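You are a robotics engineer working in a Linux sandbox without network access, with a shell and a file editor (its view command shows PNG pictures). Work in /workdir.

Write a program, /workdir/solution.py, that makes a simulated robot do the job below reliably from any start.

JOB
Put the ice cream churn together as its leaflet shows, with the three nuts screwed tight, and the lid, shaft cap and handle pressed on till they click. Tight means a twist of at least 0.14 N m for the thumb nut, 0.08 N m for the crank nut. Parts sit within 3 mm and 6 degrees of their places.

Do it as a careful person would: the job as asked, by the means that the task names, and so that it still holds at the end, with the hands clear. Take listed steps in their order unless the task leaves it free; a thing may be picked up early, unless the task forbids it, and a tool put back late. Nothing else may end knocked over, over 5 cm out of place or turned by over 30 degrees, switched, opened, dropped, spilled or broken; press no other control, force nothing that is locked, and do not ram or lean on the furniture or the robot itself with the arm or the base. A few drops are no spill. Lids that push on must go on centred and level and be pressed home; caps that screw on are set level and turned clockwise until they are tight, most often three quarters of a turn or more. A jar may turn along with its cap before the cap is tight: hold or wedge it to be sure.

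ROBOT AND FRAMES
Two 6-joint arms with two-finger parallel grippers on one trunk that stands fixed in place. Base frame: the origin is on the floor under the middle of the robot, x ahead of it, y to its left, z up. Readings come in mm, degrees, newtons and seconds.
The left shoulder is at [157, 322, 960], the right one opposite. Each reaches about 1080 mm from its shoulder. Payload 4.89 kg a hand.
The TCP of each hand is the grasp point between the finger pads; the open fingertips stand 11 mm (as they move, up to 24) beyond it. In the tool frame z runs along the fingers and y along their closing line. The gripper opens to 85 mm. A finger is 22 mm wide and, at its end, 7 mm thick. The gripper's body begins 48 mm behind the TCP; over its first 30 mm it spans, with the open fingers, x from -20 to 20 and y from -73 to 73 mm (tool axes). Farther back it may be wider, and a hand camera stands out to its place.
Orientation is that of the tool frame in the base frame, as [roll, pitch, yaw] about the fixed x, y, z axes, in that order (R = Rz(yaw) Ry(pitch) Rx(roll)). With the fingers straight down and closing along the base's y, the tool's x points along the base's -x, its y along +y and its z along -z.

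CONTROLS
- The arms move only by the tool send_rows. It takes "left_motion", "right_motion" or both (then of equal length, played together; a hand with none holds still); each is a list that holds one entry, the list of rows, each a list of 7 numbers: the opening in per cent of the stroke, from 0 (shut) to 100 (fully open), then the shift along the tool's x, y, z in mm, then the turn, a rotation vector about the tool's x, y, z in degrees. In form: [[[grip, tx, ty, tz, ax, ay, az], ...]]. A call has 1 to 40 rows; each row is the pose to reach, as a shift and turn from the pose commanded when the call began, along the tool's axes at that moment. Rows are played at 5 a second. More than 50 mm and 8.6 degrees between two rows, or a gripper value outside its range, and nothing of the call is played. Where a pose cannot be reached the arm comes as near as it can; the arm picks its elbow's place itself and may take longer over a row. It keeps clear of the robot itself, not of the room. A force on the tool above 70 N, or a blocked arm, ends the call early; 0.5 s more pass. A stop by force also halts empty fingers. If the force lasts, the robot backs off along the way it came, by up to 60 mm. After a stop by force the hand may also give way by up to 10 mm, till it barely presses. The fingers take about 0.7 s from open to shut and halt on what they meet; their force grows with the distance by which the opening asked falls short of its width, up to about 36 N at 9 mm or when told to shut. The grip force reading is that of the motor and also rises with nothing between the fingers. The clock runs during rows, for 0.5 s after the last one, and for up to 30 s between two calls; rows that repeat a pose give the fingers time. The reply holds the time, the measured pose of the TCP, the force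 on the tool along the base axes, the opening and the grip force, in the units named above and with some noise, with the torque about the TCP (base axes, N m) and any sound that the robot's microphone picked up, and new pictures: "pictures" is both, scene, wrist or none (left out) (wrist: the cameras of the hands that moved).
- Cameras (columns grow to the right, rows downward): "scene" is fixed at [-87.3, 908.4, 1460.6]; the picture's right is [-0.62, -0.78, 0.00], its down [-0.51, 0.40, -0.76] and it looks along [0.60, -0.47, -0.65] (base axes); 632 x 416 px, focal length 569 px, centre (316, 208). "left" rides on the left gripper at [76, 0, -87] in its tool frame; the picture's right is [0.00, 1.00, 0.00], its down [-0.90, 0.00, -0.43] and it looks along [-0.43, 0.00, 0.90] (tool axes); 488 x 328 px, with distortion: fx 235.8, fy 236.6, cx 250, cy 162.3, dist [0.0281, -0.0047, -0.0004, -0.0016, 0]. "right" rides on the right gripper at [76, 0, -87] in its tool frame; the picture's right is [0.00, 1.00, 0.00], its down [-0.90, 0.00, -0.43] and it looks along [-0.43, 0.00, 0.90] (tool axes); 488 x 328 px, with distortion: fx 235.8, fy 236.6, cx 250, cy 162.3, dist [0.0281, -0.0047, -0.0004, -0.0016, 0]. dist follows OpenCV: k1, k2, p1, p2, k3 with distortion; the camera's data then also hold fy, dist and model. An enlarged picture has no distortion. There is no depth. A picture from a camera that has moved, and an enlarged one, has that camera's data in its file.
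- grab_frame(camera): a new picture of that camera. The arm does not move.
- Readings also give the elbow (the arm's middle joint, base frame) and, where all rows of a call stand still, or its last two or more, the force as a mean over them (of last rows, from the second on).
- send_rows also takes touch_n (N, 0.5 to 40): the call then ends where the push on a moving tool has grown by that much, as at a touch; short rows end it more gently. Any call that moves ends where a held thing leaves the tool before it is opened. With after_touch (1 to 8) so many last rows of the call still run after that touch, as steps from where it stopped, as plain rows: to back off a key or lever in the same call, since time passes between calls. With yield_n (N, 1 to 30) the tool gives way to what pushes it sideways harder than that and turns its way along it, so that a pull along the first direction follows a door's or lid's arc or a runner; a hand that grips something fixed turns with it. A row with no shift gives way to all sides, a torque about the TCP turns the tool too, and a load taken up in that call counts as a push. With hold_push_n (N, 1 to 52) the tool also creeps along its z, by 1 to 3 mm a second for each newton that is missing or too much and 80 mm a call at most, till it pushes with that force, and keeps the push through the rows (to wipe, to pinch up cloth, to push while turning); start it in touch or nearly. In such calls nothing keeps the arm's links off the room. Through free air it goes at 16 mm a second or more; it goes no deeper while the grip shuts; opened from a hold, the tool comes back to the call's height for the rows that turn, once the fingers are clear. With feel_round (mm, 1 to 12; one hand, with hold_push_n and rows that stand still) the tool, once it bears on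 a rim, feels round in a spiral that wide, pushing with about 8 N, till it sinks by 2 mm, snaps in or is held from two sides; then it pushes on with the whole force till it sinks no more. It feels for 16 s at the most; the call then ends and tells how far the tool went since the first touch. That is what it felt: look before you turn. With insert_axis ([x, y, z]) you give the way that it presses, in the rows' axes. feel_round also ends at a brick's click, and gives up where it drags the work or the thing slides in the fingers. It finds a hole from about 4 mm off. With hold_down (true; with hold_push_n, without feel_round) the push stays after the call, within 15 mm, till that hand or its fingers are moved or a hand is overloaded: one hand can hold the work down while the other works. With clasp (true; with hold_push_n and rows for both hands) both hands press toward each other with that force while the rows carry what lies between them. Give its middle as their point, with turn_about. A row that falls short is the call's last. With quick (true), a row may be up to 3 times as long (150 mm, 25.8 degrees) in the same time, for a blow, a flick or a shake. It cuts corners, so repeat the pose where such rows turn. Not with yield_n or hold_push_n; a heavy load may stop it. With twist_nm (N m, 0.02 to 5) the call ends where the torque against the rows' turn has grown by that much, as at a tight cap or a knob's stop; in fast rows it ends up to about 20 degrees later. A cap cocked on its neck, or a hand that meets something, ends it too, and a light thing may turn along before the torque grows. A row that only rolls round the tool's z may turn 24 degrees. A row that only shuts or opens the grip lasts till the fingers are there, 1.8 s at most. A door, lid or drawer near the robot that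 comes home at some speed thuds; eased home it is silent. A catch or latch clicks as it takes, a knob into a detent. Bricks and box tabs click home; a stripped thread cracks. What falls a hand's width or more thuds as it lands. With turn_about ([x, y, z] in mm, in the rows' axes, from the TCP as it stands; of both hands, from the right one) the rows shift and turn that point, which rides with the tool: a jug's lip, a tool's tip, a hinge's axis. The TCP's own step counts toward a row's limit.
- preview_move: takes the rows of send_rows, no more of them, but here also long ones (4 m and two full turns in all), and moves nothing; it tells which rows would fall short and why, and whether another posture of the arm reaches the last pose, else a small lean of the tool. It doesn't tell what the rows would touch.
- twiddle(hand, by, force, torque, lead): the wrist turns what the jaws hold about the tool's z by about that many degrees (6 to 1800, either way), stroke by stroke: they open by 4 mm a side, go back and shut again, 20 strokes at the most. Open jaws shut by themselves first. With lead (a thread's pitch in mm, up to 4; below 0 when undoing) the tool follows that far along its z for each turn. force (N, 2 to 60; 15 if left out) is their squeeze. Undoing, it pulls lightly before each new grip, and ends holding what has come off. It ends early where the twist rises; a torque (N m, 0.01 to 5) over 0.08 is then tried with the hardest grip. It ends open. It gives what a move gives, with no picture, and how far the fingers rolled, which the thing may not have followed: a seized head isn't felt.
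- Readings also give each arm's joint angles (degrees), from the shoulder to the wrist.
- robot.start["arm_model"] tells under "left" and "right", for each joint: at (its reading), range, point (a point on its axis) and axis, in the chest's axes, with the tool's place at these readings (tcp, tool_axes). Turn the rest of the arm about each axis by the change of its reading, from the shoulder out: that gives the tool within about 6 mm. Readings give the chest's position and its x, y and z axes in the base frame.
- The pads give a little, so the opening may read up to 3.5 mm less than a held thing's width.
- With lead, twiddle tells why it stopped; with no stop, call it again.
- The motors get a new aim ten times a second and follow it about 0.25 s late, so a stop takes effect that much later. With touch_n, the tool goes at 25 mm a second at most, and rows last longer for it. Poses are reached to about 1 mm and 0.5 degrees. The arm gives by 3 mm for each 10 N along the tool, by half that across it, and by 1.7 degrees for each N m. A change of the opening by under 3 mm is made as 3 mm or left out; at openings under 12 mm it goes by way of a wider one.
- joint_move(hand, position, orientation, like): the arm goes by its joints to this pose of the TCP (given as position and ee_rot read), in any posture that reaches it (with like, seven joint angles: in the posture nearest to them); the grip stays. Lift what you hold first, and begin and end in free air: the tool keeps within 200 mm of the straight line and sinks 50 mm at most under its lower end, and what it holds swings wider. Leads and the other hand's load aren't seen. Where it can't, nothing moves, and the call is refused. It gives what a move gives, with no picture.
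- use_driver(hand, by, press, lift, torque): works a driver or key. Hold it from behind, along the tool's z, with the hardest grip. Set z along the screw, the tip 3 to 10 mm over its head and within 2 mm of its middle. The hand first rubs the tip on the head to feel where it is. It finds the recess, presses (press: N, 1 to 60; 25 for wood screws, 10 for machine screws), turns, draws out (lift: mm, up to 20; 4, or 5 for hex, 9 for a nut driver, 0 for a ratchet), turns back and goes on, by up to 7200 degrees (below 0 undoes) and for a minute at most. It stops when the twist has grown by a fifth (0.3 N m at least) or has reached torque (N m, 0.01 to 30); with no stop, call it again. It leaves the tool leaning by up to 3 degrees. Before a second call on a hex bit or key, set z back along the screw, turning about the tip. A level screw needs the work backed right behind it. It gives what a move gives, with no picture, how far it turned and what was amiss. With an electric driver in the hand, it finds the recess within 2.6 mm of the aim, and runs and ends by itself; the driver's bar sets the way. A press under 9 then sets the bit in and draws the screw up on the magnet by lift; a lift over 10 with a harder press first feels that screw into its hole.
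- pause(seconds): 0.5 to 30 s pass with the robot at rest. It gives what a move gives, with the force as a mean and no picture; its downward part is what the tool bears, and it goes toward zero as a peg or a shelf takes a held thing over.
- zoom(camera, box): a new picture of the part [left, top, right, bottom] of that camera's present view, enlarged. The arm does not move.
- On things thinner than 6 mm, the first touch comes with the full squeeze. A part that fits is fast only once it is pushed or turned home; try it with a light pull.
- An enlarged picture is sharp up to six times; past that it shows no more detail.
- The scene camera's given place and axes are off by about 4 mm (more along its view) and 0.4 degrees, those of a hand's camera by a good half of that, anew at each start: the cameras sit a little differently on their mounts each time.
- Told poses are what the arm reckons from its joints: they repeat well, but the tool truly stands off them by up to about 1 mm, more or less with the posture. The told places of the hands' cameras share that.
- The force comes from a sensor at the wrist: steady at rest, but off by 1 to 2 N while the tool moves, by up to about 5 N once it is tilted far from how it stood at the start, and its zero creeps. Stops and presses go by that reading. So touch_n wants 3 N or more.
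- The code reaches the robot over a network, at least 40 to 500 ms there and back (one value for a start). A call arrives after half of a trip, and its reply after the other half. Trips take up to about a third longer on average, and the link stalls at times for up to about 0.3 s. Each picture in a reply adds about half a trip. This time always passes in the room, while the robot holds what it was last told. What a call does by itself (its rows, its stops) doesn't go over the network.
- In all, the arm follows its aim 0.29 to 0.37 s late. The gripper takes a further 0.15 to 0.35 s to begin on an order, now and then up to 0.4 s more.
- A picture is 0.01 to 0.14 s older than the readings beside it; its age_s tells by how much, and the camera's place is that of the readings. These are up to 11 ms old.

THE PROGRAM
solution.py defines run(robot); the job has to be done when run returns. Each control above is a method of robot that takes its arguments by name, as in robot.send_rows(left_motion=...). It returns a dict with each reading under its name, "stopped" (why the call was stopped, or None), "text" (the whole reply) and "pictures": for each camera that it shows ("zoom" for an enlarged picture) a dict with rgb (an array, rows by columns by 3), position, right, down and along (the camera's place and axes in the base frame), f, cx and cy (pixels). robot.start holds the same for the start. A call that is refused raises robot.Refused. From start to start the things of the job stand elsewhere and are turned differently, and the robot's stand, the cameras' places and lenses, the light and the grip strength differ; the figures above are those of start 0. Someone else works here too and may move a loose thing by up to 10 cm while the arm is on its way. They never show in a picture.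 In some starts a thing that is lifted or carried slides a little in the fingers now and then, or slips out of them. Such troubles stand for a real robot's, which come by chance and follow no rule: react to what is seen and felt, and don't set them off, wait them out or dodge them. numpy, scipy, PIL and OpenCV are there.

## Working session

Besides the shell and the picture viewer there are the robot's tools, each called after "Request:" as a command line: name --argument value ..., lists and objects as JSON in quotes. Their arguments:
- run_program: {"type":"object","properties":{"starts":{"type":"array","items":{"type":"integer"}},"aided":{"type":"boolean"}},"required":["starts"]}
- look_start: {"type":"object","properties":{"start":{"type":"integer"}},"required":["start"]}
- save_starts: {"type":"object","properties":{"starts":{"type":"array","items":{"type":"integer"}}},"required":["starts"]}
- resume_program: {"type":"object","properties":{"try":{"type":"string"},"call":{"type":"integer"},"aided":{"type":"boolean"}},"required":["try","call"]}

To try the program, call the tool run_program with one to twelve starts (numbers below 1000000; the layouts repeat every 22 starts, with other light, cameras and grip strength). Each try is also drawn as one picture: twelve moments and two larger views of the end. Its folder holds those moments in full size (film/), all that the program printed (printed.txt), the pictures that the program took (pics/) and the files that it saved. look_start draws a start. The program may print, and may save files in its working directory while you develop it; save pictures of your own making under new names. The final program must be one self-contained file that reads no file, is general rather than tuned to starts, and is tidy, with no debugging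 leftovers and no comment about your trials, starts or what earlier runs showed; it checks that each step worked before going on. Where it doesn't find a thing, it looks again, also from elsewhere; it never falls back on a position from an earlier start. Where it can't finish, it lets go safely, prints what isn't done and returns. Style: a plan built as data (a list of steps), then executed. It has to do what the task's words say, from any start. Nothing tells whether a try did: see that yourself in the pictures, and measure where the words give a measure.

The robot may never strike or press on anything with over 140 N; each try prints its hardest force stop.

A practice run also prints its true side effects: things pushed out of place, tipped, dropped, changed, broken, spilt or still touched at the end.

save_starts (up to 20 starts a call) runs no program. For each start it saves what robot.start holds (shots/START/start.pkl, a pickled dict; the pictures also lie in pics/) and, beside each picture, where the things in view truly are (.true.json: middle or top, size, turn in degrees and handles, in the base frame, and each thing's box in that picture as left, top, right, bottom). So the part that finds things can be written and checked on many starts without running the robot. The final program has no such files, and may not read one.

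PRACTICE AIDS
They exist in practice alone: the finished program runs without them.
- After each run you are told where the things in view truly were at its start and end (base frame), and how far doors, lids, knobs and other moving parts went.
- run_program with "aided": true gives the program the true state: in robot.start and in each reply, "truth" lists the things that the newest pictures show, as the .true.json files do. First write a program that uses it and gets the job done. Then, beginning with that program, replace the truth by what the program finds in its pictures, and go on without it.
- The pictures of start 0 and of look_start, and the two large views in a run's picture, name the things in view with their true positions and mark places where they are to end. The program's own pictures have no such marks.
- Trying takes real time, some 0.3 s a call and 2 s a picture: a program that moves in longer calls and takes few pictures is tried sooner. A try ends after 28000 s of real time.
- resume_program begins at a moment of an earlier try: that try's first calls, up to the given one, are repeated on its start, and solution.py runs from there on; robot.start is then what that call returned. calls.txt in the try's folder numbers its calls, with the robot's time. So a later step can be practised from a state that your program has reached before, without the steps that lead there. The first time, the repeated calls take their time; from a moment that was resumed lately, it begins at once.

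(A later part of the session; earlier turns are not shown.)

```bash
cd /workdir; cat dev/job.py | sed -n 1,520p
```

```text
# ---------------------------------------------------------------- the plan

CRANK_BEARING = -60.0  # from the line that runs from the shaft to the pin, as the leaflet shows it from above


def any_way(parts):
    return np.arange(0.0, 360.0, 15.0)


def across_tub(parts):
    return parts["tub"].pose.yaw + np.array([0.0, 180.0])


def on_shaft(parts):
    return parts["dasher"].pose.yaw + np.arange(30.0, 390.0, 60.0)


def in_mesh(parts):
    """The small gear's yaws that put a gap against the large gear's nearest tooth and let the crank point inward."""
    line = parts["bridge"].pose.yaw
    yaws = 198 - 1.8 * wrap(parts["large gear"].pose.yaw - line, 20) + np.arange(0.0, 360.0, 36.0)
    return line + yaws[np.abs(wrap(yaws + 30, 180)) < 32]


def inward(parts):
    """The crank's yaw that has its end over the tub's foot, where pressing on the handle cannot tip the churn."""
    line = parts["bridge"].pose.yaw
    return [line + 180 + wrap(parts["small gear"].pose.yaw + 30 - line, 180)]


class Step(NamedTuple):
    part: str
    onto: str
    seat: tuple  # of the part's foot, in the frame of the part that it goes onto
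    entry: float  # how far over its seat the part first meets the work
    yaws: object = any_way
    beside: str = ""  # a second part that it has to fit
    finish: str = ""  # "press" or "screw"
    stand: float = 0.0  # how far over its seat it stands till it is pressed or screwed home
    pitch: float = 0.0
    twist: float = 0.0


STEPS = [
    Step("canister", "tub", (0, 0, 12), 88),
    Step("dasher", "canister", (0, 0, 4), 104),
    Step("lid", "canister", (0, 0, 101), 52, beside="dasher", finish="press", stand=1.6),
    Step("bridge", "tub", (0, 0, 138), 27, across_tub),
    Step("first thumb nut", "tub", (76, 0, 147.8), 12.2, finish="screw", stand=7.3, pitch=1.25, twist=0.14),
    Step("second thumb nut", "tub", (-76, 0, 147.8), 12.2, finish="screw", stand=7.3, pitch=1.25, twist=0.14),
    Step("large gear", "dasher", (0, 0, 132), 17, on_shaft),
    Step("shaft cap", "large gear", (0, 0, 10), 7.5, finish="press", stand=1.6),
    Step("small gear", "bridge", (35, 0, 10), 50, in_mesh, beside="large gear"),
    Step("crank", "small gear", (0, 0, 26), 24, inward),
    Step("crank nut", "bridge", (35, 0, 50.5), 9.5, finish="screw", stand=6.0, pitch=1.0, twist=0.08),
    Step("handle", "crank", (66, 0, 8.8), 18, finish="press", stand=1.6),
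]


# ---------------------------------------------------------------- the workplace

SEARCH_ORDER = ("tub", "bridge", "lid", "large gear", "small gear", "handle", "first thumb nut", "second thumb nut",
                "canister", "dasher", "shaft cap", "crank", "crank nut")
PARKED = Pose([-20, -900, 1100], tool_axes(-60))
OWN_BODY = [box(Pose(), (-40, 170), (-540, 540), (700, 820)), box(Pose([60, -420, 0]), (0, 0), (0, 0), (800, 1060), 100),
            box(Pose([185, -470, 0]), (0, 0), (0, 0), (860, 1480), 95)]
# Places for the camera and the points that it looks at, in the table's frame.
FRONT_EYES = [((-220, y, 480), (-110, 0.75 * y, 0)) for y in (230, 0, -230)]
SIDE_EYES = [((-140, -290, 360), (30, -290, 0)), ((-330, 0, 350), (-110, 0, 0)), ((-150, 290, 340), (90, 290, 0))]
SIDESTEPS = ((-65, 0, 0), (-55, 0, -25), (-35, 50, -5), (-35, -50, -5), (0, 60, -5), (0, -60, -5), (50, 0, -20))
TUB_STATIONS = [(yaw, [(back, height), (back, height + 50)]) for yaw, back, height in (
    (90, 60, 230), (0, 150, 200), (0, -30, 290), (-90, 90, 220), (-170, 40, 240), (170, 110, 260), (45, 120, 240),
    (-45, 120, 240), (20, 200, 160))]
CLOSE_STATIONS = [(yaw, [(100, 170), (100, 230), (60, 280), (90, 330), (20, 340)]) for yaw in (100, 0, -100, -160, 50, -50, 160)]
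CLOSE_STATIONS += [(yaw, [(170, 200), (230, 220), (290, 240)]) for yaw in (30, -30, 0)]
CARRY_HEIGHTS = (14, 28, 45, 75, 120, 150)
TRANSIT_HEIGHTS = (180, 205, 240, 280, 330)
MARGIN = 12.0
MOST_LEAN = 56
SHORT_STROKE, LONG_STROKE = 70, 170
ATTEMPTS = 8


class Scene:
    """What is known of the table and the things on it, and the moves and looks that keep it known."""

    def __init__(self, robot):
        self.arm, self.helper = Arm(robot, "left"), Arm(robot, "right")
        self.parts = {name: Part(name) for name in SEARCH_ORDER}
        self.tub = self.parts["tub"]
        self.table = find_table([plain_view(picture) for picture in robot.start["pictures"].values()])
        self.leaflet, self.hue = self.table @ LEAFLET_ON_TABLE, None
        self.held, self.hold, self.held_width = None, None, 0.0  # the part in the hand, and its pose in the tool frame

    def placed(self, *without):
        return [part for part in self.parts.values() if part.pose and part is not self.held and part not in without
                and (part is self.tub or not part.astray)]

    def loose(self, *without):
        return [part for part in self.placed(self.tub, *without) if not part.mounted]

    def riders(self, part):
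        return [other for other in self.parts.values() if other.mounted] if part is self.tub else []

    def things(self, *without):
        """Shapes and poses of all that stands on the table, but for some parts."""
        furniture = [(LEAFLET, self.leaflet), (STAND, upright(self.leaflet.p, self.leaflet.yaw))]
        return furniture + [(part.shape, part.pose) for part in self.placed(*without)]

    def subject(self, part):
        """The shape to look for and the things that may hide it. A bridged tub shows its turn by the bridge."""
        bridge = self.parts["bridge"]
        return (BRIDGED_TUB, self.things(part, bridge)) if part is self.tub and bridge.mounted else (part.shape, self.things(part))

    def obstacles(self, *without, sunk=0.0):
        """The table, with its top lowered by sunk, the rest of the robot, the bench, the leaflet and the parts."""
        boxes = [box(self.table, (-300, 300), (-380, 380), (-60, -sunk)), *OWN_BODY,
                 box(self.table, (-30, 900), (365, 1200), (-30, 175)), box(self.leaflet, (0, 100), (-213, 213), (0, 308))]
        return boxes + [one for part in self.placed(*without) for one in boxes_of(part.shape, part.pose)]

    def hand(self):
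        """Balls in the tool frame for the hand and what it holds."""
        if self.held:
            return np.vstack([hand_balls(self.held_width), carried(self.held.shape.balls, self.hold)])
        return travel_balls(self.arm.width)

    def free(self, pose):
        return self.arm.gap([pose], self.obstacles(), self.hand())

    def raised(self, pose, height):
        """The pose lifted till hand and load are so high over the table, and drawn in till it is within reach."""
        balls = carried(self.hand(), pose)
        pose = pose.shifted(UP * max(0.0, TABLE_Z + height - (balls[:, 2] - balls[:, 3]).min()))
        for _ in range(25):
            if self.arm.spare(pose) > 8:
                break
            pose = pose.shifted(10 * unit(level(self.arm.base - pose.p)))
        return pose

    def route(self, start, goal):
        """Stations of a clear way, or None. Loads go as low as they can, the empty hand over the top of all."""
        boxes, hand = self.obstacles(), self.hand()
        ends = [(end.p, self.free(end) - 1) for end in (start, goal)]

        def clear(way, margin):
            poses = self.arm.path(*way, step=12)
            pads = [min(margin, *(room + 0.1 * np.linalg.norm(pose.p - p) for p, room in ends)) for pose in poses]
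            return self.arm.gap(poses, boxes, hand, pads) >= 0

        def climbs(pose, height):
            top, back = self.raised(pose, height), pose @ Pose([0, 0, -70])
            yield [pose, top]
            yield [pose, back, self.raised(back, height)]
            for shift in (reach * heading(angle) for reach in (25, 60) for angle in range(0, 360, 45)):
                yield [pose, pose.shifted(shift + UP * min(25, top.p[2] - pose.p[2])), self.raised(top.shifted(shift), height)]

        for margin in (MARGIN, 5, 1.5) if ends[1][1] > -1 else ():
            if np.linalg.norm(level(goal.p - start.p)) < 90 and clear([start, goal], margin):
                return [start, goal]
            for height in (*(CARRY_HEIGHTS if self.held else ()), *TRANSIT_HEIGHTS):
                up, down = (next((way for way in climbs(end, height) if clear(way, margin)), None) for end in (start, goal))
                if up and down and clear([up[-1], down[-1]], margin):
                    way = up + down[::-1]
                    return [start] + [b for a, b in zip(way, way[1:]) if max(apart(a, b)) > 0.01]
        return None

    def move(self, poses, **options):
        """Play poses with the working arm. Returns why it stopped; a part that slips out is trouble."""
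        stopped = self.arm.play(poses, **options)
        if self.held and (self.arm.opening < self.held_width - 4 or "left the tool" in (stopped or "")):
            part, self.held = self.held, None
            part.pose, part.astray = self.arm.pose @ self.hold, True
            raise Trouble(f"the {part.name} slipped out of the fingers")
        return stopped

    def go(self, *goals):
        """Move through free air to each of the goals in turn."""
        arm, stations = self.arm, [self.arm.aim]
        for goal in goals:
            way = self.route(stations[-1], goal)
            if way is None:
                raise Trouble("there is no clear way for the arm")
            stations += way[1:]
        poses = arm.path(*stations, step=60 if self.held else 100, swing=20, eased=True)
        stopped = self.move([*poses, goals[-1]], quick=True)
        arm.aim = arm.pose
        if stopped:
            raise Trouble(f"the arm was stopped on its way ({stopped})")

    def spread(self, width):
        """Give the empty fingers this opening, first getting clear if they lack the room."""
        arm = self.arm
        if abs(width - arm.width) > 1:
            if arm.gap([arm.aim], self.obstacles(), np.vstack([self.hand(), travel_balls(width)])) < 4:
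                self.go(self.raised(arm.aim, TRANSIT_HEIGHTS[2]))
            arm.play([arm.aim], [width])

    def past_hand(self, view):
        """The view, knowing that the held part hides some of it."""
        if self.held:
            view.blockers.append((self.held.shape, view.tool @ self.hold))
        return view

    def survey_views(self, eyes):
        """Overlapping enlarged views of the table."""
        views = []
        self.spread(STROKE)
        for eye, target in eyes:
            pose = self.raised(gaze(self.table(eye), self.table(target), self.table.yaw, 0), TRANSIT_HEIGHTS[0])
            for pull in (0, 40, 80, 120):
                station = pose.shifted(pull * unit(level(self.arm.base + [350, 0, 0] - pose.p)))
                if self.free(station) > MARGIN and self.route(self.arm.aim, station):
                    self.go(station)
                    views += [self.arm.zoom(np.array([u, v]), 0.28) for u in (0.28, 0.72) for v in (0.28, 0.72)]
                    break
        return views

    def views_round(self, centre, points, stations, count, screens=()):
        """Views of the points from the first few places that allow it: bearings, each with (back, up) choices."""
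        views = []
        self.spread(STROKE)
        for yaw, choices in stations:
            yaw += bearing(centre - self.arm.base)
            for eye in (centre + UP * height - back * heading(yaw) for back, height in choices):
                pose = gaze(eye, centre, yaw, -8)
                if len(views) < count and self.free(pose) > MARGIN and not hidden_from(eye, centre, screens) and (
                        self.route(self.arm.aim, pose)):
                    self.go(pose)
                    views.append(self.arm.look(points))
                    break
        return views

    def survey(self):
        """Find the table's edges, the leaflet and the parts, and learn how the hand camera sits."""
        views = self.survey_views(FRONT_EYES)
        self.find_furniture(views)
        missing = [part for part in self.parts.values() if not self.pick_out(part, views, 0.45)]
        if missing:
            views += self.survey_views(SIDE_EYES)
            for part in missing:
                self.pick_out(part, views, 0.45)
        self.calibrate()
        for view in views:
            view.camera = view.told @ self.arm.mount
        self.find_furniture(views)
        self.review(self.loose(), views)

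    def find_furniture(self, views):
        top, _ = fit(TABLE, self.table.shifted(-18 * UP), views, (12, 12, 0.1, 0.01, 0.01, 1.5), spans=(14, 8, 4))
        self.table = top.shifted(18 * UP)
        self.hue, self.leaflet = table_hue(views, self.table), find_leaflet(views, self.table)[0]
        note("furniture", self.table.p, self.table.yaw, self.table.inv()(self.leaflet.p), len(views))  #DBG

    def relocate(self, part, pose):
        """Note a part's new pose; what is mounted goes along with the tub."""
        for rider in self.riders(part):
            rider.pose = pose @ part.pose.inv() @ rider.pose
        part.pose, part.astray = pose, False

    def pick_out(self, part, views, least):
        """Look in the views for a part that rests in its usual way; tells whether it is there."""
        riders = self.riders(part)
        pose, score = find_part(part, self.subject(part)[0], views, self.table, self.hue, self.things(part, *riders), riders)
        note("pick_out", part.name, score, pose and pose.p, pose and pose.yaw, pose and pose.tilt, truth(self, part))  #DBG
        if score > least:
            if riders and abs(wrap(pose.yaw - part.pose.yaw)) > 90:
                pose = swung(pose, pose.p, 180)
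            self.relocate(part, pose)
        return score > least

    def review(self, parts, views):
        """Check in the views that the parts are where they are thought to be, and follow those that have moved."""
        for part in parts:
            shape, others = self.subject(part)
            seen = best_views(views, part.middle, self.things(part, *self.riders(part)), 3)
            if seen:
                pose, quality = fit(shape, part.pose, seen, (4, 4, 0.5, 0.01, 0.01, 4), others, (8, 5, 3))
                score = confidence(part, pose, quality, seen, self.hue, self.things(part))
                note("review", part.name, score, pose.p, truth(self, part))  #DBG
                if score > 0.5:
                    self.relocate(part, pose)
                else:
                    self.pick_out(part, views, 0.6)

    def eyes_near(self, point):
        x, y, _ = self.table.inv()(point)
        return [((x - 130, y + side, 400), (x - 30, y, 0)) for side in (-60, 60)]

    def scrutinise(self, part, middle, wide):
        """Look closely at a place where the wide views seem to show a part; tells whether it lies there."""
        views = self.views_round(middle, ball(middle, 1.2 * part.shape.size + 10), CLOSE_STATIONS, 3, self.things(part))
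        views += best_views(wide, middle, self.things(part), max(0, 2 - len(views)))
        keep(self, part, "close", views, middle)  #DBG
        pose, score = attitude(part, middle, views, self.hue, self.things(part)) if len(views) > 1 else (None, 0.0)
        note("scrutinise", part.name, score, len(views), pose and pose(part.shape.centre), pose and pose.tilt, truth(self, part))  #DBG
        if score > 0.4:
            self.relocate(part, pose)
        return score > 0.4

    def hunt(self, part):
        """Look for a part that is not where it was thought to be: nearby first, then from all over."""
        rounds, views, tried = [self.eyes_near(part.middle)] if part.pose else [], [], []
        part.astray = True
        for eyes in (*rounds, FRONT_EYES, SIDE_EYES):
            views += self.survey_views(eyes)
            if part is self.tub:
                if self.pick_out(part, views, 0.45):
                    return
                continue
            self.review([self.tub, *self.loose()], views)
            keep(self, part, "wide", views, None)  #DBG
            middles = [pose(part.shape.centre) for pose in guesses(part, views, self.table, self.hue, self.things())]
            if self.try_places(part, middles, views, tried, 2) or eyes is FRONT_EYES and self.search_tub(part, tried):
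                return
        raise Trouble(f"the {part.name} is nowhere to be seen")

    def try_places(self, part, middles, wide, tried, count):
        """Scrutinise the first few of the places that are not among those tried; tells whether the part was there."""
        limit = len(tried) + count
        for middle in middles:
            if len(tried) < limit and all(np.linalg.norm(middle - other) > 0.5 * part.shape.size + 5 for other in tried):
                tried.append(middle)
                if self.scrutinise(part, middle, wide):
                    return True
        return False

    def search_tub(self, part, tried):
        """Look for a part that may have fallen into the tub or onto the work."""
        centre = self.tub.pose(UP * 120)
        views = self.views_round(centre, ball(centre, 110), TUB_STATIONS, 5)
        keep(self, part, "tub", views, None)  #DBG
        return self.try_places(part, perches(part, self.tub.pose, views, self.hue, self.things(), 6), views, tried, 3)

    def tub_outline(self):
        return self.tub.pose(self.tub.shape.corners * [1.12, 1.12, 1.05])

    def calibrate(self):
        """Learn how the hand camera sits, from views of the tub from several sides."""
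        for attempt in range(3):
            if attempt or self.tub.astray:
                self.hunt(self.tub)
            centre = self.tub.pose(UP * 100)
            views = self.views_round(centre, self.tub_outline(), TUB_STATIONS, 5)
            mount, pose, misfit = calibrate(self.tub.shape, upright([*centre[:2], TABLE_Z], self.tub.pose.yaw), views)
            quality = min(fit(self.tub.shape, pose, [view], (0.1,) * 6, spans=(2,))[1] for view in views)
            note("calibrate", len(views), mount.p, rotvec(mount.R), pose.p, pose.yaw, misfit, quality)  #DBG
            if len(views) > 2 and misfit < 1 and quality > 0.45:
                self.arm.mount, self.tub.pose = mount, pose
                return
        raise Trouble("the views of the tub do not agree")

    def sight(self, hover, *subjects):
        """Go to hover by way of a place beside it. For each set of points, views from both places."""
        marks, fingers = np.vstack(subjects), finger_shape(self.arm.width)

        def hidden(pose):
            return fingers.hides(pose.inv()(marks), CAMERA.p).mean()

        need = max(4, min(MARGIN, self.free(hover)) - 2)
        beside = [pose for pose in (hover @ Pose(shift) for shift in SIDESTEPS) if self.free(pose) > need]
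        beside = [pose for _, pose in sorted(enumerate(beside), key=lambda pair: hidden(pair[1]) + 0.06 * pair[0])]
        views = []
        for station in (*beside[:1], hover):
            self.go(station)
            views.append([self.arm.look(points) for points in subjects])
        return [list(column) for column in zip(*views)]

    def measure(self, part, views, reach, turning, spread):
        """Fit a part within reach (mm) and turning (degrees) of its known pose. Returns the pose and its quality."""
        (shape, others), standing = self.subject(part), part.pose.tilt < 20
        turning, pivot = min(turning, shape.period / 2) if standing else turning, part.pose.p if part.mounted else part.middle
        poses = [swung(part.pose, pivot, angle) for angle in np.arange(-(turning // 4), turning // 4 + 1) * 4]
        pose, _ = search(shape, poses, views, disc_of(reach, 1.0), 1.5, others)
        spread = (*spread[:5], spread[5] if turning else 0.01)
        if turning and standing and shape.period < 360:
            pose, _ = fit(shape, Pose(pose.p, part.pose.R), views, (*spread[:5], 0.01), others, (4,))
            pose = best_turn(shape, pose, views, min(turning, 16), others)
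        pose, quality = fit(shape, pose, views, spread, others)
        note("measure", part.name, quality, pose.p, pose.yaw, pose.tilt, "moved", pose.p - part.pose.p, wrap(pose.yaw - part.pose.yaw), truth(self, part))  #DBG
        show(part, pose, views, others)  #DBG
        return pose, quality

    def overhead(self, point):
        """A tool pose with the fingertips at a point and the most room, as near the present roll as can be."""
        poses = [Pose(point + UP * fingertip(12), tool_axes(self.arm.aim.yaw + 180 + angle))
                 for angle in sorted(range(-180, 180, 15), key=abs)]
        return first_or_best(poses, self.free, 10)[0] or poses[0]

    def inspect(self, point, focus):
        """Go over a point of the work and measure the tub. Returns close views of the points in focus."""
        for _ in range(2):
            local, home = self.tub.pose.inv()(np.vstack([point, focus])), unit(level(self.arm.base - point))
            hovers = (self.overhead(point + UP * rise + home * pull) for rise, pull in ((0, 0), (15, 0), (30, 0), (30, 30), (50, 70)))
            hover, _ = first_or_best(hovers, self.free, 8)
            if hover is None:
                raise Trouble("the work is out of reach")
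            whole, close = self.sight(hover, self.tub_outline(), focus)
            pose, quality = self.measure(self.tub, whole, 12, 14, (4, 4, 0.7, 0.01, 0.01, 3))
            if quality > 0.55:
                self.relocate(self.tub, pose)
                return close
            self.hunt(self.tub)
            point, focus = self.tub.pose(local[0]), self.tub.pose(local[1:])
        raise Trouble("the tub cannot be made out")


# ---------------------------------------------------------------- taking and carrying

class Grasp(NamedTuple):
    tool: Pose  # in the part's frame
    width: float
    line: float
    lean: float  # about the closing line; at 0 the hand comes from the part's top

    @property
    def gape(self):
        return min(STROKE, self.width + 18)


def grasps(part, grips, leans):
    """Grasps from above whose closing line is about level."""
    up, own = part.pose.R[2], boxes_of(part.shape, Pose())
    for grip in grips:
        lines = (bearing(up) + 90, bearing(up) - 90) if grip.lines is ALL_ROUND and abs(up[2]) < 0.96 else grip.lines
        hand = hand_balls(min(STROKE, grip.width + 18))
        for line, lean in ((line, lean) for line in lines if abs(up @ heading(line)) < 0.35 for lean in leans):
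            R = turn("z", line - 90) @ turn("y", lean) @ np.diag([-1.0, 1.0, -1.0])
            if up @ R[:, 2] < -0.45:
                contact = np.array([np.clip(-15 * up @ R[:, 0], -5, 5), 0, fingertip(grip.width) - grip.depth])
                shift = heading(line) * grip.aside + heading(line + 90) * grip.shy * np.sign(heading(line)[1])
                tool = Pose([grip.along, 0, grip.height] + shift - R @ contact, R)
                tips = (part.pose @ tool)([[x, y, fingertip(grip.width)] for x in (-11, 11) for y in (-grip.width / 2, grip.width / 2)])
                least = max(0.0, TABLE_Z + 2 - tips[:, 2].min())
                for rise in np.arange(least, max(least, 2.5) + 0.1, 1.2) if least < grip.depth + 2 else ():
                    if clearance(own, carried(hand, tool.shifted(up * rise))) > 0:
                        yield Grasp(tool.shifted(up * rise), grip.width, line, lean)
                        break


def approach(goal):
    """The poses from a hover down to a grasp."""
    return [goal @ Pose([0, 0, -back]) for back in (55, 40, 25, 12, 0)]


def tipped(line, tip):
    """The axes of a part that is tipped from upright about a closing line."""
    return turn("y", tip) @ turn("z", 90 - line)


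def releases(shape, line, lean):
    """Ways to let go of a part that is held so: its tip then, the tip at which it comes to rest, and its fall."""
    tips = np.arange(-180, 180)
    ups = np.outer(-np.sin(np.radians(tips)), heading(line - 90)) + np.outer(np.cos(np.radians(tips)), UP)
    heights = ups @ shape.bulk.mean(0) - (ups @ shape.corners.T).min(1)

    def settle(k):
        while heights[k] > min(heights[k - 1], heights[(k + 1) % 360]):
            k = min((k - 1) % 360, (k + 1) % 360, key=heights.__getitem__)
        return k

    allowed = np.flatnonzero(np.abs(wrap(tips + lean)) <= MOST_LEAN)
    for k in {*(k for k in allowed if settle(k) == k), min(allowed, key=lambda k: abs(tips[k]))}:
        rest = settle(k)
        if all(settle((k + side) % 360) == rest for side in (-8, 8)):
            yield tips[k], tips[rest], heights[k] - heights[rest]


class Handler(Scene):
    """Takes parts from the table and puts them down again."""

    def grasp_room(self, part, pose, grasp):
        """How much room the hand has to take or leave a part at a pose, up to what is of use."""
        goal = pose @ grasp.tool
        poses = [*approach(goal), goal.shifted(UP * (0 if part is self.tub else 20))]
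        boxes = self.obstacles(part, *(() if pose is part.pose else self.riders(part)), sunk=10)
        gap = self.arm.gap(poses, boxes, hand_balls(grasp.gape))
        body = (goal(BODY[:, :3])[:, 2] - BODY[:, 3]).min() - TABLE_Z
        return min(gap, 10.0, body - 3, self.arm.spare(*poses))

    def spots(self, part, near, pull):
        """Free places on the table within easy reach, the best first; each mm from near costs pull mm of room."""
        boxes, rated = self.obstacles(part)[1:], []
        for x in range(-240, 20, 30):
            for y in range(-300, 301, 30):
                spot = self.table([x, y, 0])
                balls = np.array([[*(spot + UP * z), part.shape.size * 0.5 + z / 2] for z in (10, 60, 110, 160)])
                if 400 < np.linalg.norm(level(spot - self.arm.base)) < 800:
                    rated.append((min(clearance(boxes, balls), 35) - pull * np.linalg.norm(level(spot - near)) - (x < -220) * 8, spot))
        return [spot for _, spot in sorted(rated, key=lambda pair: -pair[0])]

    def place_for(self, part, grasp, stance):
        """A free place where the part, held so, can be left in this stance, if lying with its top toward the arm; or None."""
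        roll = self.arm.roll(part.pose @ grasp.tool)

        def merit(place):
            room, facing = self.grasp_room(part, place, grasp), place.R[:, 2] @ unit(level(self.arm.base - place.p))
            return room + 3 * facing - abs(self.arm.roll(place @ grasp.tool) - roll) / 100 if room > 5 else -np.inf

        for spot in self.spots(part, part.middle, 0.025)[:6]:
            place, _ = first_or_best((upright(spot, yaw) @ stance for yaw in range(0, 360, 20)), merit, np.inf)
            if place:
                return place
        return None

    def locate(self, part, grasp):
        """Look at a loose part from over a grasp. Tells whether it lies so that the grasp will do."""
        before = part.pose
        self.spread(grasp.gape)
        (views,) = self.sight(approach(before @ grasp.tool)[0], ball(part.middle, part.shape.size + 8))
        rocking = 0.01 if before.tilt < 0.1 else 2.0
        pose, quality = self.measure(part, views, 8, 24, (4, 4, 1.0, rocking, rocking, 5))
        colour = colour_match(part, pose, views[-1:], self.hue, self.things(part))
        note("colour", colour)  #DBG
        if quality < (0.55 if colour < 0.15 or part is self.tub else 0.4):
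            part.astray = True
            return False
        self.relocate(part, pose)
        return apart(pose @ grasp.tool, before @ grasp.tool)[0] < 10 and self.grasp_room(part, pose, grasp) > 1
```

```bash
cd /workdir; sed -n 520,1048p dev/job.py
```

```text
        return apart(pose @ grasp.tool, before @ grasp.tool)[0] < 10 and self.grasp_room(part, pose, grasp) > 1

    def back_off(self, by=55):
        """Draw the hand back along its fingers, as far as it reaches."""
        arm = self.arm
        while by > 5 and arm.spare(arm.aim @ Pose([0, 0, -by])) < 2:
            by -= 5
        self.move(arm.line(arm.aim, arm.aim @ Pose([0, 0, -by]), step=25, eased=True))
        arm.aim = arm.pose

    def lift_clear(self):
        """Raise the held part till it is clear of what it stood on or in."""
        arm = self.arm
        rises = [rise for rise in range(CARRY_HEIGHTS[0], 140, 5) if arm.spare(arm.aim.shifted(UP * rise)) > 0] or [10]
        rise = next((rise for rise in rises if self.free(arm.aim.shifted(UP * rise)) > 4), rises[0])
        self.move(arm.line(arm.aim, arm.aim.shifted(UP * rise), step=10))
        arm.aim = arm.pose

    def close_on(self, part, grasp):
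        """Go down to a part that has just been located and close the fingers on it."""
        arm, goal = self.arm, part.pose @ grasp.tool
        if arm.play(arm.path(arm.aim, approach(goal)[1], goal, step=5, swing=5), touch_n=5):
            part.astray = True
            raise Trouble(f"the fingers met something on their way to the {part.name}")
        arm.grip(0)
        note("take", part.name, arm.opening, (arm.pose.inv() @ part.pose).p - grasp.tool.inv().p, grasp.lean, truth(self, part))  #DBG
        if not -4.5 < arm.opening - grasp.width < 3:
            arm.grip(grasp.gape)
            part.astray = True
            raise Trouble(f"the fingers missed the {part.name}")

    def take(self, part, grasp):
        self.close_on(part, grasp)
        hold, contact = self.arm.pose.inv() @ part.pose, grasp.tool([0, 0, fingertip(grasp.width) - 5])
        hold.p[1] -= hold(contact)[1]  # the fingers draw it to their middle
        self.held, self.hold, self.held_width, part.mounted = part, hold, self.arm.opening, False
        sabotage(self)  #DBG
        self.lift_clear()
        self.check_hold()

    def check_hold(self):
        """Look at the part in the hand and note how it sits."""
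        arm, shape = self.arm, self.held.shape
        view = arm.look((arm.pose @ self.hold)(ball(shape.centre, shape.size + 6)))
        pose, spin = view.tool @ self.hold, 2.0 if shape.period else 0.01
        firm, quality = fit(shape, pose, [view], (0.3, 0.3, 0.5, 0.3, 0.5, spin), axes=view.tool.R)
        slid, slid_quality = fit(shape, pose, [view], (4, 0.3, 4, 0.3, 5, spin), spans=(20, 12, 6, 4, 2), axes=view.tool.R)
        note("hold", self.held.name, *[(round(q, 2), (view.tool.inv() @ p).p - self.hold.p, rotvec((view.tool.inv() @ p).R @ self.hold.R.T)) for p, q in ((firm, quality), (slid, slid_quality))])  #DBG
        shifted = np.linalg.norm(slid(shape.centre) - firm(shape.centre)) > 1.5 or apart(slid, firm)[1] > 2
        self.hold = view.tool.inv() @ (slid if shifted and slid_quality > quality - 0.02 or slid_quality > quality + 0.1 else firm)
        show(self.held, view.tool @ self.hold, [view], ())  #DBG

    def let_go(self, slack):
        part = self.held
        part.pose, self.held = self.arm.pose @ self.hold, None
        self.arm.grip(min(STROKE, self.held_width + slack))
        self.arm.aim = self.arm.pose

    def lower(self, goal, touch=4.0, step=2.5):
        """Go straight to a pose unless the hand meets something first; tells whether it did."""
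        arm = self.arm
        step = max(step, np.linalg.norm(goal.p - arm.aim.p) / 39)
        return bool(self.move(arm.line(arm.aim, goal, step=step, swing=3), touch_n=touch))

    def set_down(self, place):
        """Stand the held part on the table."""
        part = self.held
        self.go((place @ self.hold.inv()).shifted(CARRY_HEIGHTS[0] * UP))
        self.check_hold()
        self.lower((place @ self.hold.inv()).shifted(-5 * UP))
        self.let_go(18)
        part.pose = place
        self.back_off()

    def put_aside(self):
        """Leave the held part on a free place, upright if the hand can do that."""
        part, tool = self.held, self.hold.inv()
        part.pose, grasp = self.arm.pose @ self.hold, Grasp(tool, self.held_width, 0, 0)
        place = self.place_for(part, grasp, Pose()) or self.place_for(part, grasp, part.resting(part.pose.R))
        if place is None:
            raise Trouble(f"there is no free place for the {part.name}")
        self.set_down(place)

    def shunt(self, part):
        """Try to move a part within easy reach and upright, or nearer to that. Tells whether there is a grasp for it."""
        options = []
        for grasp in grasps(part, part.grips, range(-180, 180, 10)):
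            room = self.grasp_room(part, part.pose, grasp)
            for tip, rest, fall in releases(part.shape, grasp.line, grasp.lean) if room > 2 else ():
                lean = max(180 - (part.pose @ grasp.tool).tilt, abs(wrap(tip + grasp.lean)))
                spare_grip = grasp.width != part.grip.width
                options.append((room - lean / 6 - abs(rest) / 5 - fall / 4 - 3 * spare_grip - 8 * (tip != rest), grasp, tip, rest))
        for _, grasp, tip, rest in sorted(options, key=lambda option: -option[0])[:12]:
            place = self.place_for(part, grasp, part.resting(tipped(grasp.line, tip)))
            if place:
                note("shunt", part.name, part.pose.tilt, grasp.width, grasp.line, grasp.lean, tip, rest)  #DBG
                if self.locate(part, grasp):
                    self.take(part, grasp)
                    self.set_down(place)
                    part.astray = tip != rest
                return True
        return False

    def tub_reach(self, pose):
        """The reach to spare over the posts and the middle of a tub that stands so."""
        tops = pose([[-76, 0, 216], [76, 0, 216], [0, 0, 282]])
        return self.arm.spare(*[Pose(top, tool_axes(bearing(self.arm.base - top))) for top in tops])

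    def tub_place(self, crowding):
        """A place near the tub's that is within reach and leaves room round the crowding parts, or None."""
        tub, boxes = self.tub, self.obstacles(self.tub, *self.riders(self.tub))[1:]
        columns = np.vstack([carried(part.shape.balls[::4], part.pose) for part in crowding]) * [1, 1, 0, 0] + [0, 0, TABLE_Z + 85, 0]

        def rim_gap(point):
            return clearance(boxes, np.array([[*(point + UP * z), 58 + z / 20] for z in (10, 70)]))

        def merit(pose):
            x, y, _ = self.table.inv()(pose.p)
            swept = min(rim_gap(tub.pose.p + (pose.p - tub.pose.p) * share) for share in (0.4, 0.7, 1))
            if self.tub_reach(pose) < 18 or swept < min(4, rim_gap(tub.pose.p)) or not (-200 < x < 0 and abs(y) < 250):
                return -np.inf
            distance, angle = apart(pose, tub.pose)
            return min(clearance(boxes_of(tub.shape, pose), columns), 40) - distance / 3 - angle / 10

        return first_or_best((swung(tub.pose, tub.pose.p, angle).shifted(reach * heading(way)) for angle in (0, 25, -25)
                              for reach in (25, 35, 45, 60, 80, 110, 140) for way in range(0, 360, 15)), merit, np.inf)[0]

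    def slide_tub(self, crowding):
        """Slide the tub by its wall or by a post to a better place."""
        arm, tub, place = self.arm, self.tub, self.tub_place(crowding)
        options = [*grasps(tub, tub.grips[:1], (0, 15, -15, 30, -30)), *grasps(tub, tub.grips[1:], (55, -55))]
        grasp, room = first_or_best(options if place else (), lambda grasp: min(
            self.grasp_room(tub, tub.pose, grasp), self.grasp_room(tub, place, grasp)), 8)
        if room < 2:
            raise Trouble("the tub cannot be moved to a better place")
        if self.locate(tub, grasp):
            self.close_on(tub, grasp)
            hold = arm.aim.inv() @ tub.pose
            arm.play(arm.line(arm.aim, place @ hold.inv(), step=4, swing=3), touch_n=15)
            self.relocate(tub, upright([*(arm.aim @ hold).p[:2], TABLE_Z], (arm.aim @ hold).yaw))
            arm.grip(grasp.gape)
            self.back_off()
            self.inspect(tub.pose(UP * 190), self.tub_outline())

    def make_room(self, part):
        """Move away what stands nearest to a part that the hand cannot get at."""
        balls = carried(part.shape.balls, part.pose)
        balls = np.vstack([balls + [0, 0, rise, rise / 3] for rise in (0, 40, 80)])
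        gaps = {other: clearance(boxes_of(other.shape, other.pose), balls) for other in (self.tub, *self.loose(part))}
        for other in sorted((other for other in gaps if gaps[other] < 35), key=gaps.get):
            if other is self.tub:
                return self.slide_tub([part])
            if self.shunt(other):
                return None
        part.astray = True
        raise Trouble(f"the {part.name} cannot be taken where it lies")


# ---------------------------------------------------------------- putting together

class Fitter(Handler):
    """Carries out the steps of the plan."""

    def seats(self, step):
        base = self.parts[step.onto].pose
        return [upright(base(step.seat), yaw) for yaw in step.yaws(self.parts)]

    def seat_room(self, step, goal):
        """How much room the hand has over a seat, up to what is of use."""
        part = self.parts[step.part]
        poses = [goal.shifted(UP * rise) for rise in np.linspace(5, step.entry + 22, 5)]
        gap = self.arm.gap(poses, self.obstacles(part), hand_balls(min(STROKE, part.grip.width + 9)))
        return min(gap, 6.0, self.arm.spare(*poses) / 2)

    def best_seat(self, step, hold, roll):
        """The seat that suits this hold best, coming from this roll of the wrist, and its merit."""
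        def merit(seat):
            goal = seat @ hold.inv()
            room = self.seat_room(step, goal)
            pin_near = unit(level(self.arm.base - seat.p)) @ seat.R[:, 0] if step.yaws is across_tub else 0
            return room + 3 * pin_near - abs(self.arm.roll(goal) - roll) / 300 if room > 1 else -np.inf
        return first_or_best(self.seats(step), merit, np.inf)

    def direct_grasp(self, step, part):
        """The best grasp from the part's top that also serves to mount it, or None."""
        best, now = (-np.inf, None), self.arm.roll(self.arm.aim)
        for grasp in grasps(part, [part.grip], [0]) if part.pose.tilt < 25 else ():
            room, roll = self.grasp_room(part, part.pose, grasp), self.arm.roll(part.pose @ grasp.tool)
            merit = room - abs(roll - now) / 300 - abs(roll) / 200
            if room > 1.5 and merit + 9 > best[0]:
                best = max(best, (merit + self.best_seat(step, grasp.tool.inv(), roll)[1], grasp), key=lambda pair: pair[0])
        return best[1]

    def refit(self, part, views):
        """Measure a mounted part again: within the play that it has or, if it is not there, in every turn."""
        leaning = 2.0 if part.kind in ("dasher", "crank") else 0.01
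        pose, quality = self.measure(part, views, 2, 16, (1, 1, 0.2, leaning, leaning, 5))
        if quality < 0.6 and part.kind in ("dasher", "large gear", "small gear", "crank"):
            pose, quality = max((pose, quality), self.measure(part, views, 2, 180, (1, 1, 0.2, leaning, leaning, 5)),
                                key=lambda pair: pair[1])
        if quality > 0.4:
            part.pose = pose

    def study(self, step):
        """Measure the tub, and the parts that this step's part has to fit."""
        near = [self.parts[name] for name in (step.onto, step.beside) if name not in ("", "tub")]
        mouth = self.parts[step.onto].pose(step.seat) + UP * step.entry
        views = self.inspect(mouth + UP * 30, np.vstack([ball(mouth, 30)] + [ball(part.middle, 36) for part in near[-1:]]))
        for part in near:
            self.refit(part, views)

    def fetch(self, step, part, studied):
        """Get the part into the hand, upright and held from above, with the work freshly measured."""
        for _ in range(12):
            grasp = None if part.astray else self.direct_grasp(step, part)
            if self.tub.astray:
                self.hunt(self.tub)
            elif self.tub_reach(self.tub.pose) < (0 if self.riders(self.tub) else 10):
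                self.slide_tub(self.loose() or [self.tub])
            elif part.astray:
                self.hunt(part)
            elif grasp is None:
                if not self.shunt(part):
                    self.make_room(part)
            elif not studied:
                self.study(step)
                studied = True
            elif self.locate(part, grasp):
                return self.take(part, grasp)
        raise Trouble(f"the {part.name} could not be taken")

    def foot_of(self, hover):
        """Poses low and high over a free place near the tub, from which the held part can be raised to hover."""
        part, there = self.held, (hover @ self.hold).p
        here = np.linalg.norm(level((self.arm.aim @ self.hold).p - there))
        for spot in self.spots(part, there, 0.35)[:6] if self.arm.aim.p[2] < hover.p[2] - 60 else ():
            low, high = (hover.shifted(Pose([*spot[:2], z]).p - there) for z in (TABLE_Z + CARRY_HEIGHTS[0], there[2]))
            if np.linalg.norm(level(spot - there)) < here - 40 and min(self.free(low), self.free(high)) > MARGIN:
                return [low, high]
        return [self.raised(self.arm.aim, there[2] - TABLE_Z)]

    def bring(self, step):
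        """Carry the held part over its seat and check that the work is still there. Returns the seat."""
        arm, tub = self.arm, self.tub
        seat, _ = self.best_seat(step, self.hold, arm.roll(arm.aim))
        if seat is None:
            raise Trouble(f"the hand cannot get at the seat of the {step.part}")
        hover = (seat @ self.hold.inv()).shifted(UP * (step.entry + 14))
        way = self.foot_of(hover)
        self.go(*(way if len(way) > 1 or self.route(arm.aim, way[0]) else ()), hover)
        view = self.past_hand(arm.look(self.tub_outline()))
        shape, others = self.subject(tub)
        pose, quality = fit(shape, tub.pose, [view], (2, 2, 0.2, 0.01, 0.01, 1), others, (4, 2))
        note("bring", quality, pose.p - tub.pose.p, wrap(pose.yaw - tub.pose.yaw), truth(self, tub))  #DBG
        show(tub, pose, [view], self.things(tub))  #DBG
        if quality < 0.4 or max(apart(pose, tub.pose)) > 2.5:
            tub.astray = True
            raise Trouble("the tub has moved")
        self.check_hold()
        return seat

    def insert(self, step, seat):
        """Lower the held part onto its seat, feeling about where it catches, and let it go there."""
        arm, part, goal = self.arm, self.held, seat @ self.hold.inv()
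        mouth = goal.shifted(UP * step.entry)
        if step.beside == "dasher":
            mouth = mouth.shifted(level(self.parts["dasher"].pose(UP * SHAPES["dasher"].height) - seat.p))
        for rise in (11, 4):
            self.move(arm.line(arm.aim, mouth.shifted(UP * rise), step=8, swing=5))
            arm.aim = arm.pose
        if step.entry > 15:
            self.lower(mouth.shifted(-5 * UP), step=1.5)
        spins = (0, 5, -5) if step.yaws not in (any_way, across_tub) else (0,)
        tries = [(0 * UP, spin) for spin in spins] + [(radius * heading(angle), spins[k % len(spins)]) for k, (
            radius, angle) in enumerate([(1.4, a) for a in range(0, 360, 60)] + [(2.8, a) for a in range(20, 360, 40)])]
        for k, (offset, spin) in enumerate(tries):
            down = swung(goal, seat.p, spin).shifted(offset + UP * (step.stand - 6))
            if k:
                self.move(arm.path(arm.aim, arm.aim.shifted(2 * UP), Pose([*down.p[:2], arm.aim.p[2] + 2], down.R)))
            for touch in (4, 10):
                self.lower(down, touch)
                left = arm.pose.p[2] - goal.p[2] - step.stand
                note("insert", step.part, k, touch, left, arm.force, truth(self, part))  #DBG
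                if left < -3.5 or abs(arm.opening - self.held_width) > 1.4:
                    raise Trouble(f"the {part.name} has missed its seat")
                if left < 1:
                    break
            if left < min(4.5, 0.55 * (step.entry - step.stand)):
                self.let_go(9)
                part.pose, part.mounted = upright(seat.p + UP * step.stand, part.pose.yaw), True
                return
        raise Trouble(f"the {part.name} does not go onto its seat")

    def top_of(self, part):
        return part.pose(UP * part.shape.height)

    def press(self, step, part):
        """Push on the part with the fingertips, harder and harder, till it clicks."""
        arm = self.arm
        if "snap" not in arm.sounds:
            top = Pose(self.top_of(part) + UP * fingertip(12), self.overhead(self.top_of(part) + UP * 15).R)
            width = 14 if part.kind == "lid" else 0
            arm.play(arm.path(arm.aim, arm.aim.shifted(UP * max(0, top.p[2] + 8 - arm.aim.p[2])), top.shifted(8 * UP), step=12))
            arm.grip(width)
            arm.aim = arm.pose
            if not self.lower(top.shifted(-8 * UP), step=2) or abs(arm.pose.p[2] - top.p[2]) > 5:
                raise Trouble(f"the {part.name} is not under the fingertips")
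            zero = arm.force[2]
            note("top", arm.pose.p[2] - top.p[2])  #DBG
            for force in (14, 22, 30, 38, 45, 52, 55):
                arm.play(arm.line(arm.aim, arm.aim.shifted(-UP * max(0.5, GIVE * (force + zero - arm.force[2]))), step=2))
                note("press", force, arm.pose.p[2] - top.p[2], arm.force, arm.sounds)  #DBG
                if "snap" in arm.sounds or arm.reply["stopped"]:
                    break
            arm.play(arm.line(arm.aim, top.shifted(4 * UP), step=5))
        if "snap" not in arm.sounds:
            raise Trouble(f"the {part.name} did not click")

    def sweep(self, part, tool):
        """The widest range of the wrist's roll in which the hand can turn round a nut."""
        arm, boxes = self.arm, self.obstacles(part, self.tub)
        best = run = []
        for roll in range(-165, 166, 5):
            clear = arm.gap([swung(tool, tool.p, roll - arm.roll(tool))], boxes, hand_balls(part.grip.width + 7)) > 2.5
            run = run + [roll] if clear else []
            best = max(best, run, key=len)
        if len(best) < 10:
            raise Trouble(f"there is no room to turn the {part.name}")
        return best[0], best[-1]

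    def twirl(self, axis, roll, pitch=0.0, pace=22.0):
        """Rows that turn the hand on a nut's axis to this roll of the wrist, following the thread."""
        arm = self.arm
        start, by = Pose([*axis[:2], arm.aim.p[2]], tool_axes(arm.aim.yaw + 180)), roll - arm.roll(arm.aim)
        return [swung(start, start.p, angle).shifted(UP * pitch * angle / 360)
                for angle in np.linspace(0, by, int(abs(by) / pace) + 2)[1:]]

    def regrip(self, part, axis, roll):
        """Open, turn back and take the nut again."""
        arm, back = self.arm, self.twirl(axis, roll)
        arm.play([arm.aim, *back, back[-1], back[-1]], [part.grip.width + 7] * (len(back) + 2) + [0], quick=True)
        if abs(arm.opening - part.grip.width) > 4:
            raise Trouble(f"the {part.name} is not between the fingers")

    def screw(self, step, part):
        """Turn a nut down, stroke by stroke, and then little by little till it takes its twist.

        Turning off the nut's axis would rock the tub, so each stroke is centred by the pull felt in the last one."""
        arm, axis = self.arm, part.pose.p
        left = axis[2] - self.seats(step)[0].p[2]
        tool = Pose(axis + UP * (part.grip.height + fingertip(part.grip.width) - part.grip.depth), tool_axes(arm.aim.yaw + 180))
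        low, high = self.sweep(part, tool.shifted(-UP * left))
        note("sweep", low, high, left)  #DBG
        if np.linalg.norm(arm.aim.p - tool.p) > 10:
            self.spread(part.grip.width + 9)
            self.go(swung(tool, axis, high - arm.roll(tool)).shifted(25 * UP))
            tool = Pose(tool.p, arm.aim.R)
        if self.lower(tool):
            raise Trouble(f"the fingers met something on their way to the {part.name}")
        arm.wait()
        zero, idle, stroke = arm.force, [arm.moment[2]], SHORT_STROKE
        self.regrip(part, axis, high)
        arm.play([arm.aim.shifted(-UP)])
        while left > -3:
            end, brisk = max(low, high - stroke), (left - 0.9) * 360 / step.pitch
            if brisk > 40:
                stopped = arm.play(self.twirl(axis, max(end, high - brisk), step.pitch), twist_nm=0.12, quick=True)
            else:
                stopped = arm.play(self.twirl(axis, end, step.pitch, 6), twist_nm=0.1)
            left -= step.pitch * max(0.0, high - arm.roll(arm.aim)) / 360
            note("stroke", left, arm.force - zero, axis, arm.moment, stopped)  #DBG
            if stopped:
                return self.tighten(step, part, axis, (low, high), float(np.median(idle)))
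            idle.append(arm.moment[2])
            pull = level(arm.force - zero)
            axis, stroke = axis + np.clip(0.2 * pull, -1, 1), LONG_STROKE if np.linalg.norm(pull) < 3 else SHORT_STROKE
            self.regrip(part, axis, high)
        raise Trouble(f"the {part.name} does not draw tight")

    def tighten(self, step, part, axis, rolls, zero):
        """Turn on by small steps till the nut resists with more than the twist asked."""
        arm, twists, best = self.arm, [0.0, 0.0], 0.0
        for count in range(45):
            if arm.roll(arm.aim) < rolls[0]:
                self.regrip(part, axis, rolls[1])
            arm.play(self.twirl(axis, arm.roll(arm.aim) - 1.5) * 2)
            twists.append(arm.moment[2] - zero)
            best = max(best, np.mean(twists[-3:]))
            note("tighten", arm.roll(arm.pose), arm.force, arm.moment, zero, best)  #DBG
            if best > step.twist + (0.05 if count < 30 else 0.025):
                arm.grip(part.grip.width + 7)
                return
        raise Trouble(f"the {part.name} does not take its twist")

    def offset(self, step, part):
        """Look at a part that should be mounted. Returns how far aside and how high over its seat it is, or None."""
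        views = self.inspect(self.top_of(part) + UP * 30, ball(part.middle, part.shape.size + 16))
        seat, fits = self.seats(step)[0].p, []
        for rise in sorted({0.0, step.stand, step.entry / 2, step.entry}):
            part.pose = Pose(seat + UP * rise, part.pose.R)
            leaning = 2.0 if part.kind in ("dasher", "crank") else 0.5
            fits.append(self.measure(part, views, 2, 32, (1, 1, 2, leaning, leaning, 4)))
            if fits[-1][1] > 0.7:
                break
        part.pose, quality = max(fits, key=lambda pair: pair[1])
        note("offset", part.name, quality, part.pose.p - seat, part.pose.tilt)  #DBG
        if quality < 0.4:
            part.mounted, part.astray = False, True
            return None
        return np.linalg.norm(level(part.pose.p - seat)), part.pose.p[2] - seat[2]

    def withdraw(self):
        """Get the hand, with what it holds, clear of the work."""
        if self.held:
            self.lift_clear()
        else:
            self.back_off(45)

    def mount(self, step):
        """Carry out one step and check it; after a mishap, take stock and try again."""
        part, self.arm.sounds = self.parts[step.part], ""
        for attempt in range(ATTEMPTS):
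            try:
                if attempt:
                    self.take_stock(step, part)
                if not part.mounted:
                    self.fetch(step, part, step.onto == "tub" and not attempt)
                    self.insert(step, self.bring(step))
                if step.finish:
                    getattr(self, step.finish)(step, part)
                self.withdraw()
                offset = self.offset(step, part)
                if offset and offset[0] < 2.5 and -3.5 < offset[1] < 2.0 and part.pose.tilt < 5:
                    return
                raise Trouble(f"the {part.name} is not on its seat")
            except Trouble as trouble:
                print(trouble)
                note("TROUBLE", trouble)  #DBG
        raise Trouble(f"the {part.name} could not be mounted")

    def loosen(self):
        """Open fingers that are shut on something which they do not carry."""
        if not self.held and self.arm.width == 0 and self.arm.opening > 3:
            self.arm.grip(min(STROKE, self.arm.opening + 8))

    def take_stock(self, step, part):
        """After a mishap: empty the hand, and see whether a part that was let go at its seat is there."""
        self.loosen()
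        if self.held or self.free(self.arm.aim) < MARGIN:
            self.withdraw()
        if self.held:
            return self.put_aside()
        seat = self.seats(step)[0]
        if part.pose and (part.mounted or np.linalg.norm(level(part.pose.p - seat.p)) < 5):
            part.pose, part.mounted, part.astray = upright(seat.p, part.pose.yaw), True, False
            offset = self.offset(step, part)
            part.mounted = bool(offset) and offset[0] < 2.5 and offset[1] < step.stand + 2 and part.pose.tilt < 5
        return None

    def turn_crank(self):
        """Lead the crank by its handle to where the leaflet shows it."""
        arm, crank, handle, bridge = self.arm, self.parts["crank"], self.parts["handle"], self.parts["bridge"]
        for _ in range(3):
            axis, by = crank.pose.p, wrap(bridge.pose.yaw + CRANK_BEARING - crank.pose.yaw)
            if abs(by) < 3:
                return
            slack, gape = 3.0, handle.grip.width + 9
            angles = np.linspace(0, by + np.sign(by) * np.degrees(slack / 2 / 66), int(abs(by) / 4.5) + 2)
            top = handle.pose(UP * 20) + UP * fingertip(handle.grip.width)
            ways = [[swung(Pose(top, tool_axes(crank.pose.yaw + flip)), axis, angle) for angle in angles] for flip in (0, 180)]
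            way = max(ways, key=lambda way: (np.abs(np.diff([arm.roll(pose) for pose in way])).max() < 30) * 100
                      + max(-99, arm.gap(way, self.obstacles(handle, crank), hand_balls(gape))))
            self.spread(gape)
            self.go(way[0].shifted(35 * UP))
            if not self.lower(way[0], step=4):
                arm.grip(handle.grip.width + slack)
                arm.play(way[1:], touch_n=6)
                arm.grip(gape)
            turned = wrap(arm.pose.yaw - way[0].yaw)
            for name, ratio in (("crank", 1), ("handle", 1), ("small gear", 1), ("large gear", -1 / 1.8)):
                part = self.parts[name]
                part.pose = swung(part.pose, axis if ratio == 1 else part.pose.p, ratio * turned)
            self.withdraw()
            views = self.inspect(self.top_of(handle) + UP * 30, ball(crank.middle, 60))
            before = crank.pose
            self.refit(crank, views)
            handle.pose = crank.pose @ before.inv() @ handle.pose

    def park(self):
        """Take the second arm, which the job does not need, out of the way."""
        helper = self.helper
        helper.play(helper.path(helper.aim, Pose([330, -700, 1150], tool_axes(-30)), PARKED, step=100, swing=20, eased=True), quick=True)

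    def stand_back(self):
        """Leave nothing in the hand, and take it up and away from the work."""
        if self.held:
            self.lift_clear()
            self.put_aside()
        self.loosen()
        if self.free(self.arm.aim) < MARGIN:
            self.back_off(45)
        self.go(self.raised(self.arm.aim, TRANSIT_HEIGHTS[-1]))


PLAN = [
    ("park the right arm", Fitter.park),
    ("find the parts", Fitter.survey),
    *[(f"mount the {step.part}", partial(Fitter.mount, step=step)) for step in STEPS],
    ("turn the crank to where the leaflet shows it", Fitter.turn_crank),
]


def run(robot):
    if RESUME and robot.start["time_s"]: Fitter.__init__ = lambda *a: None  #DBG
    fitter, to_do = Fitter(robot), list(PLAN)
    fitter, to_do = (resumed(robot), resumed_plan()) if RESUME and robot.start["time_s"] else (fitter, to_do)  #DBG
    try:
        while to_do:
            mark(to_do[0][0], fitter)  #DBG
            to_do[0][1](fitter)
            to_do.pop(0)
        mark("end", fitter)  #DBG
        print("The churn is put together.")
    except Trouble as trouble:
        print(f"Stopped: {trouble}. Not done: {'; '.join(label for label, _ in to_do)}.")
    try:
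        fitter.stand_back()
    except Trouble as trouble:
        print(f"The hand could not be cleared: {trouble}.")
```

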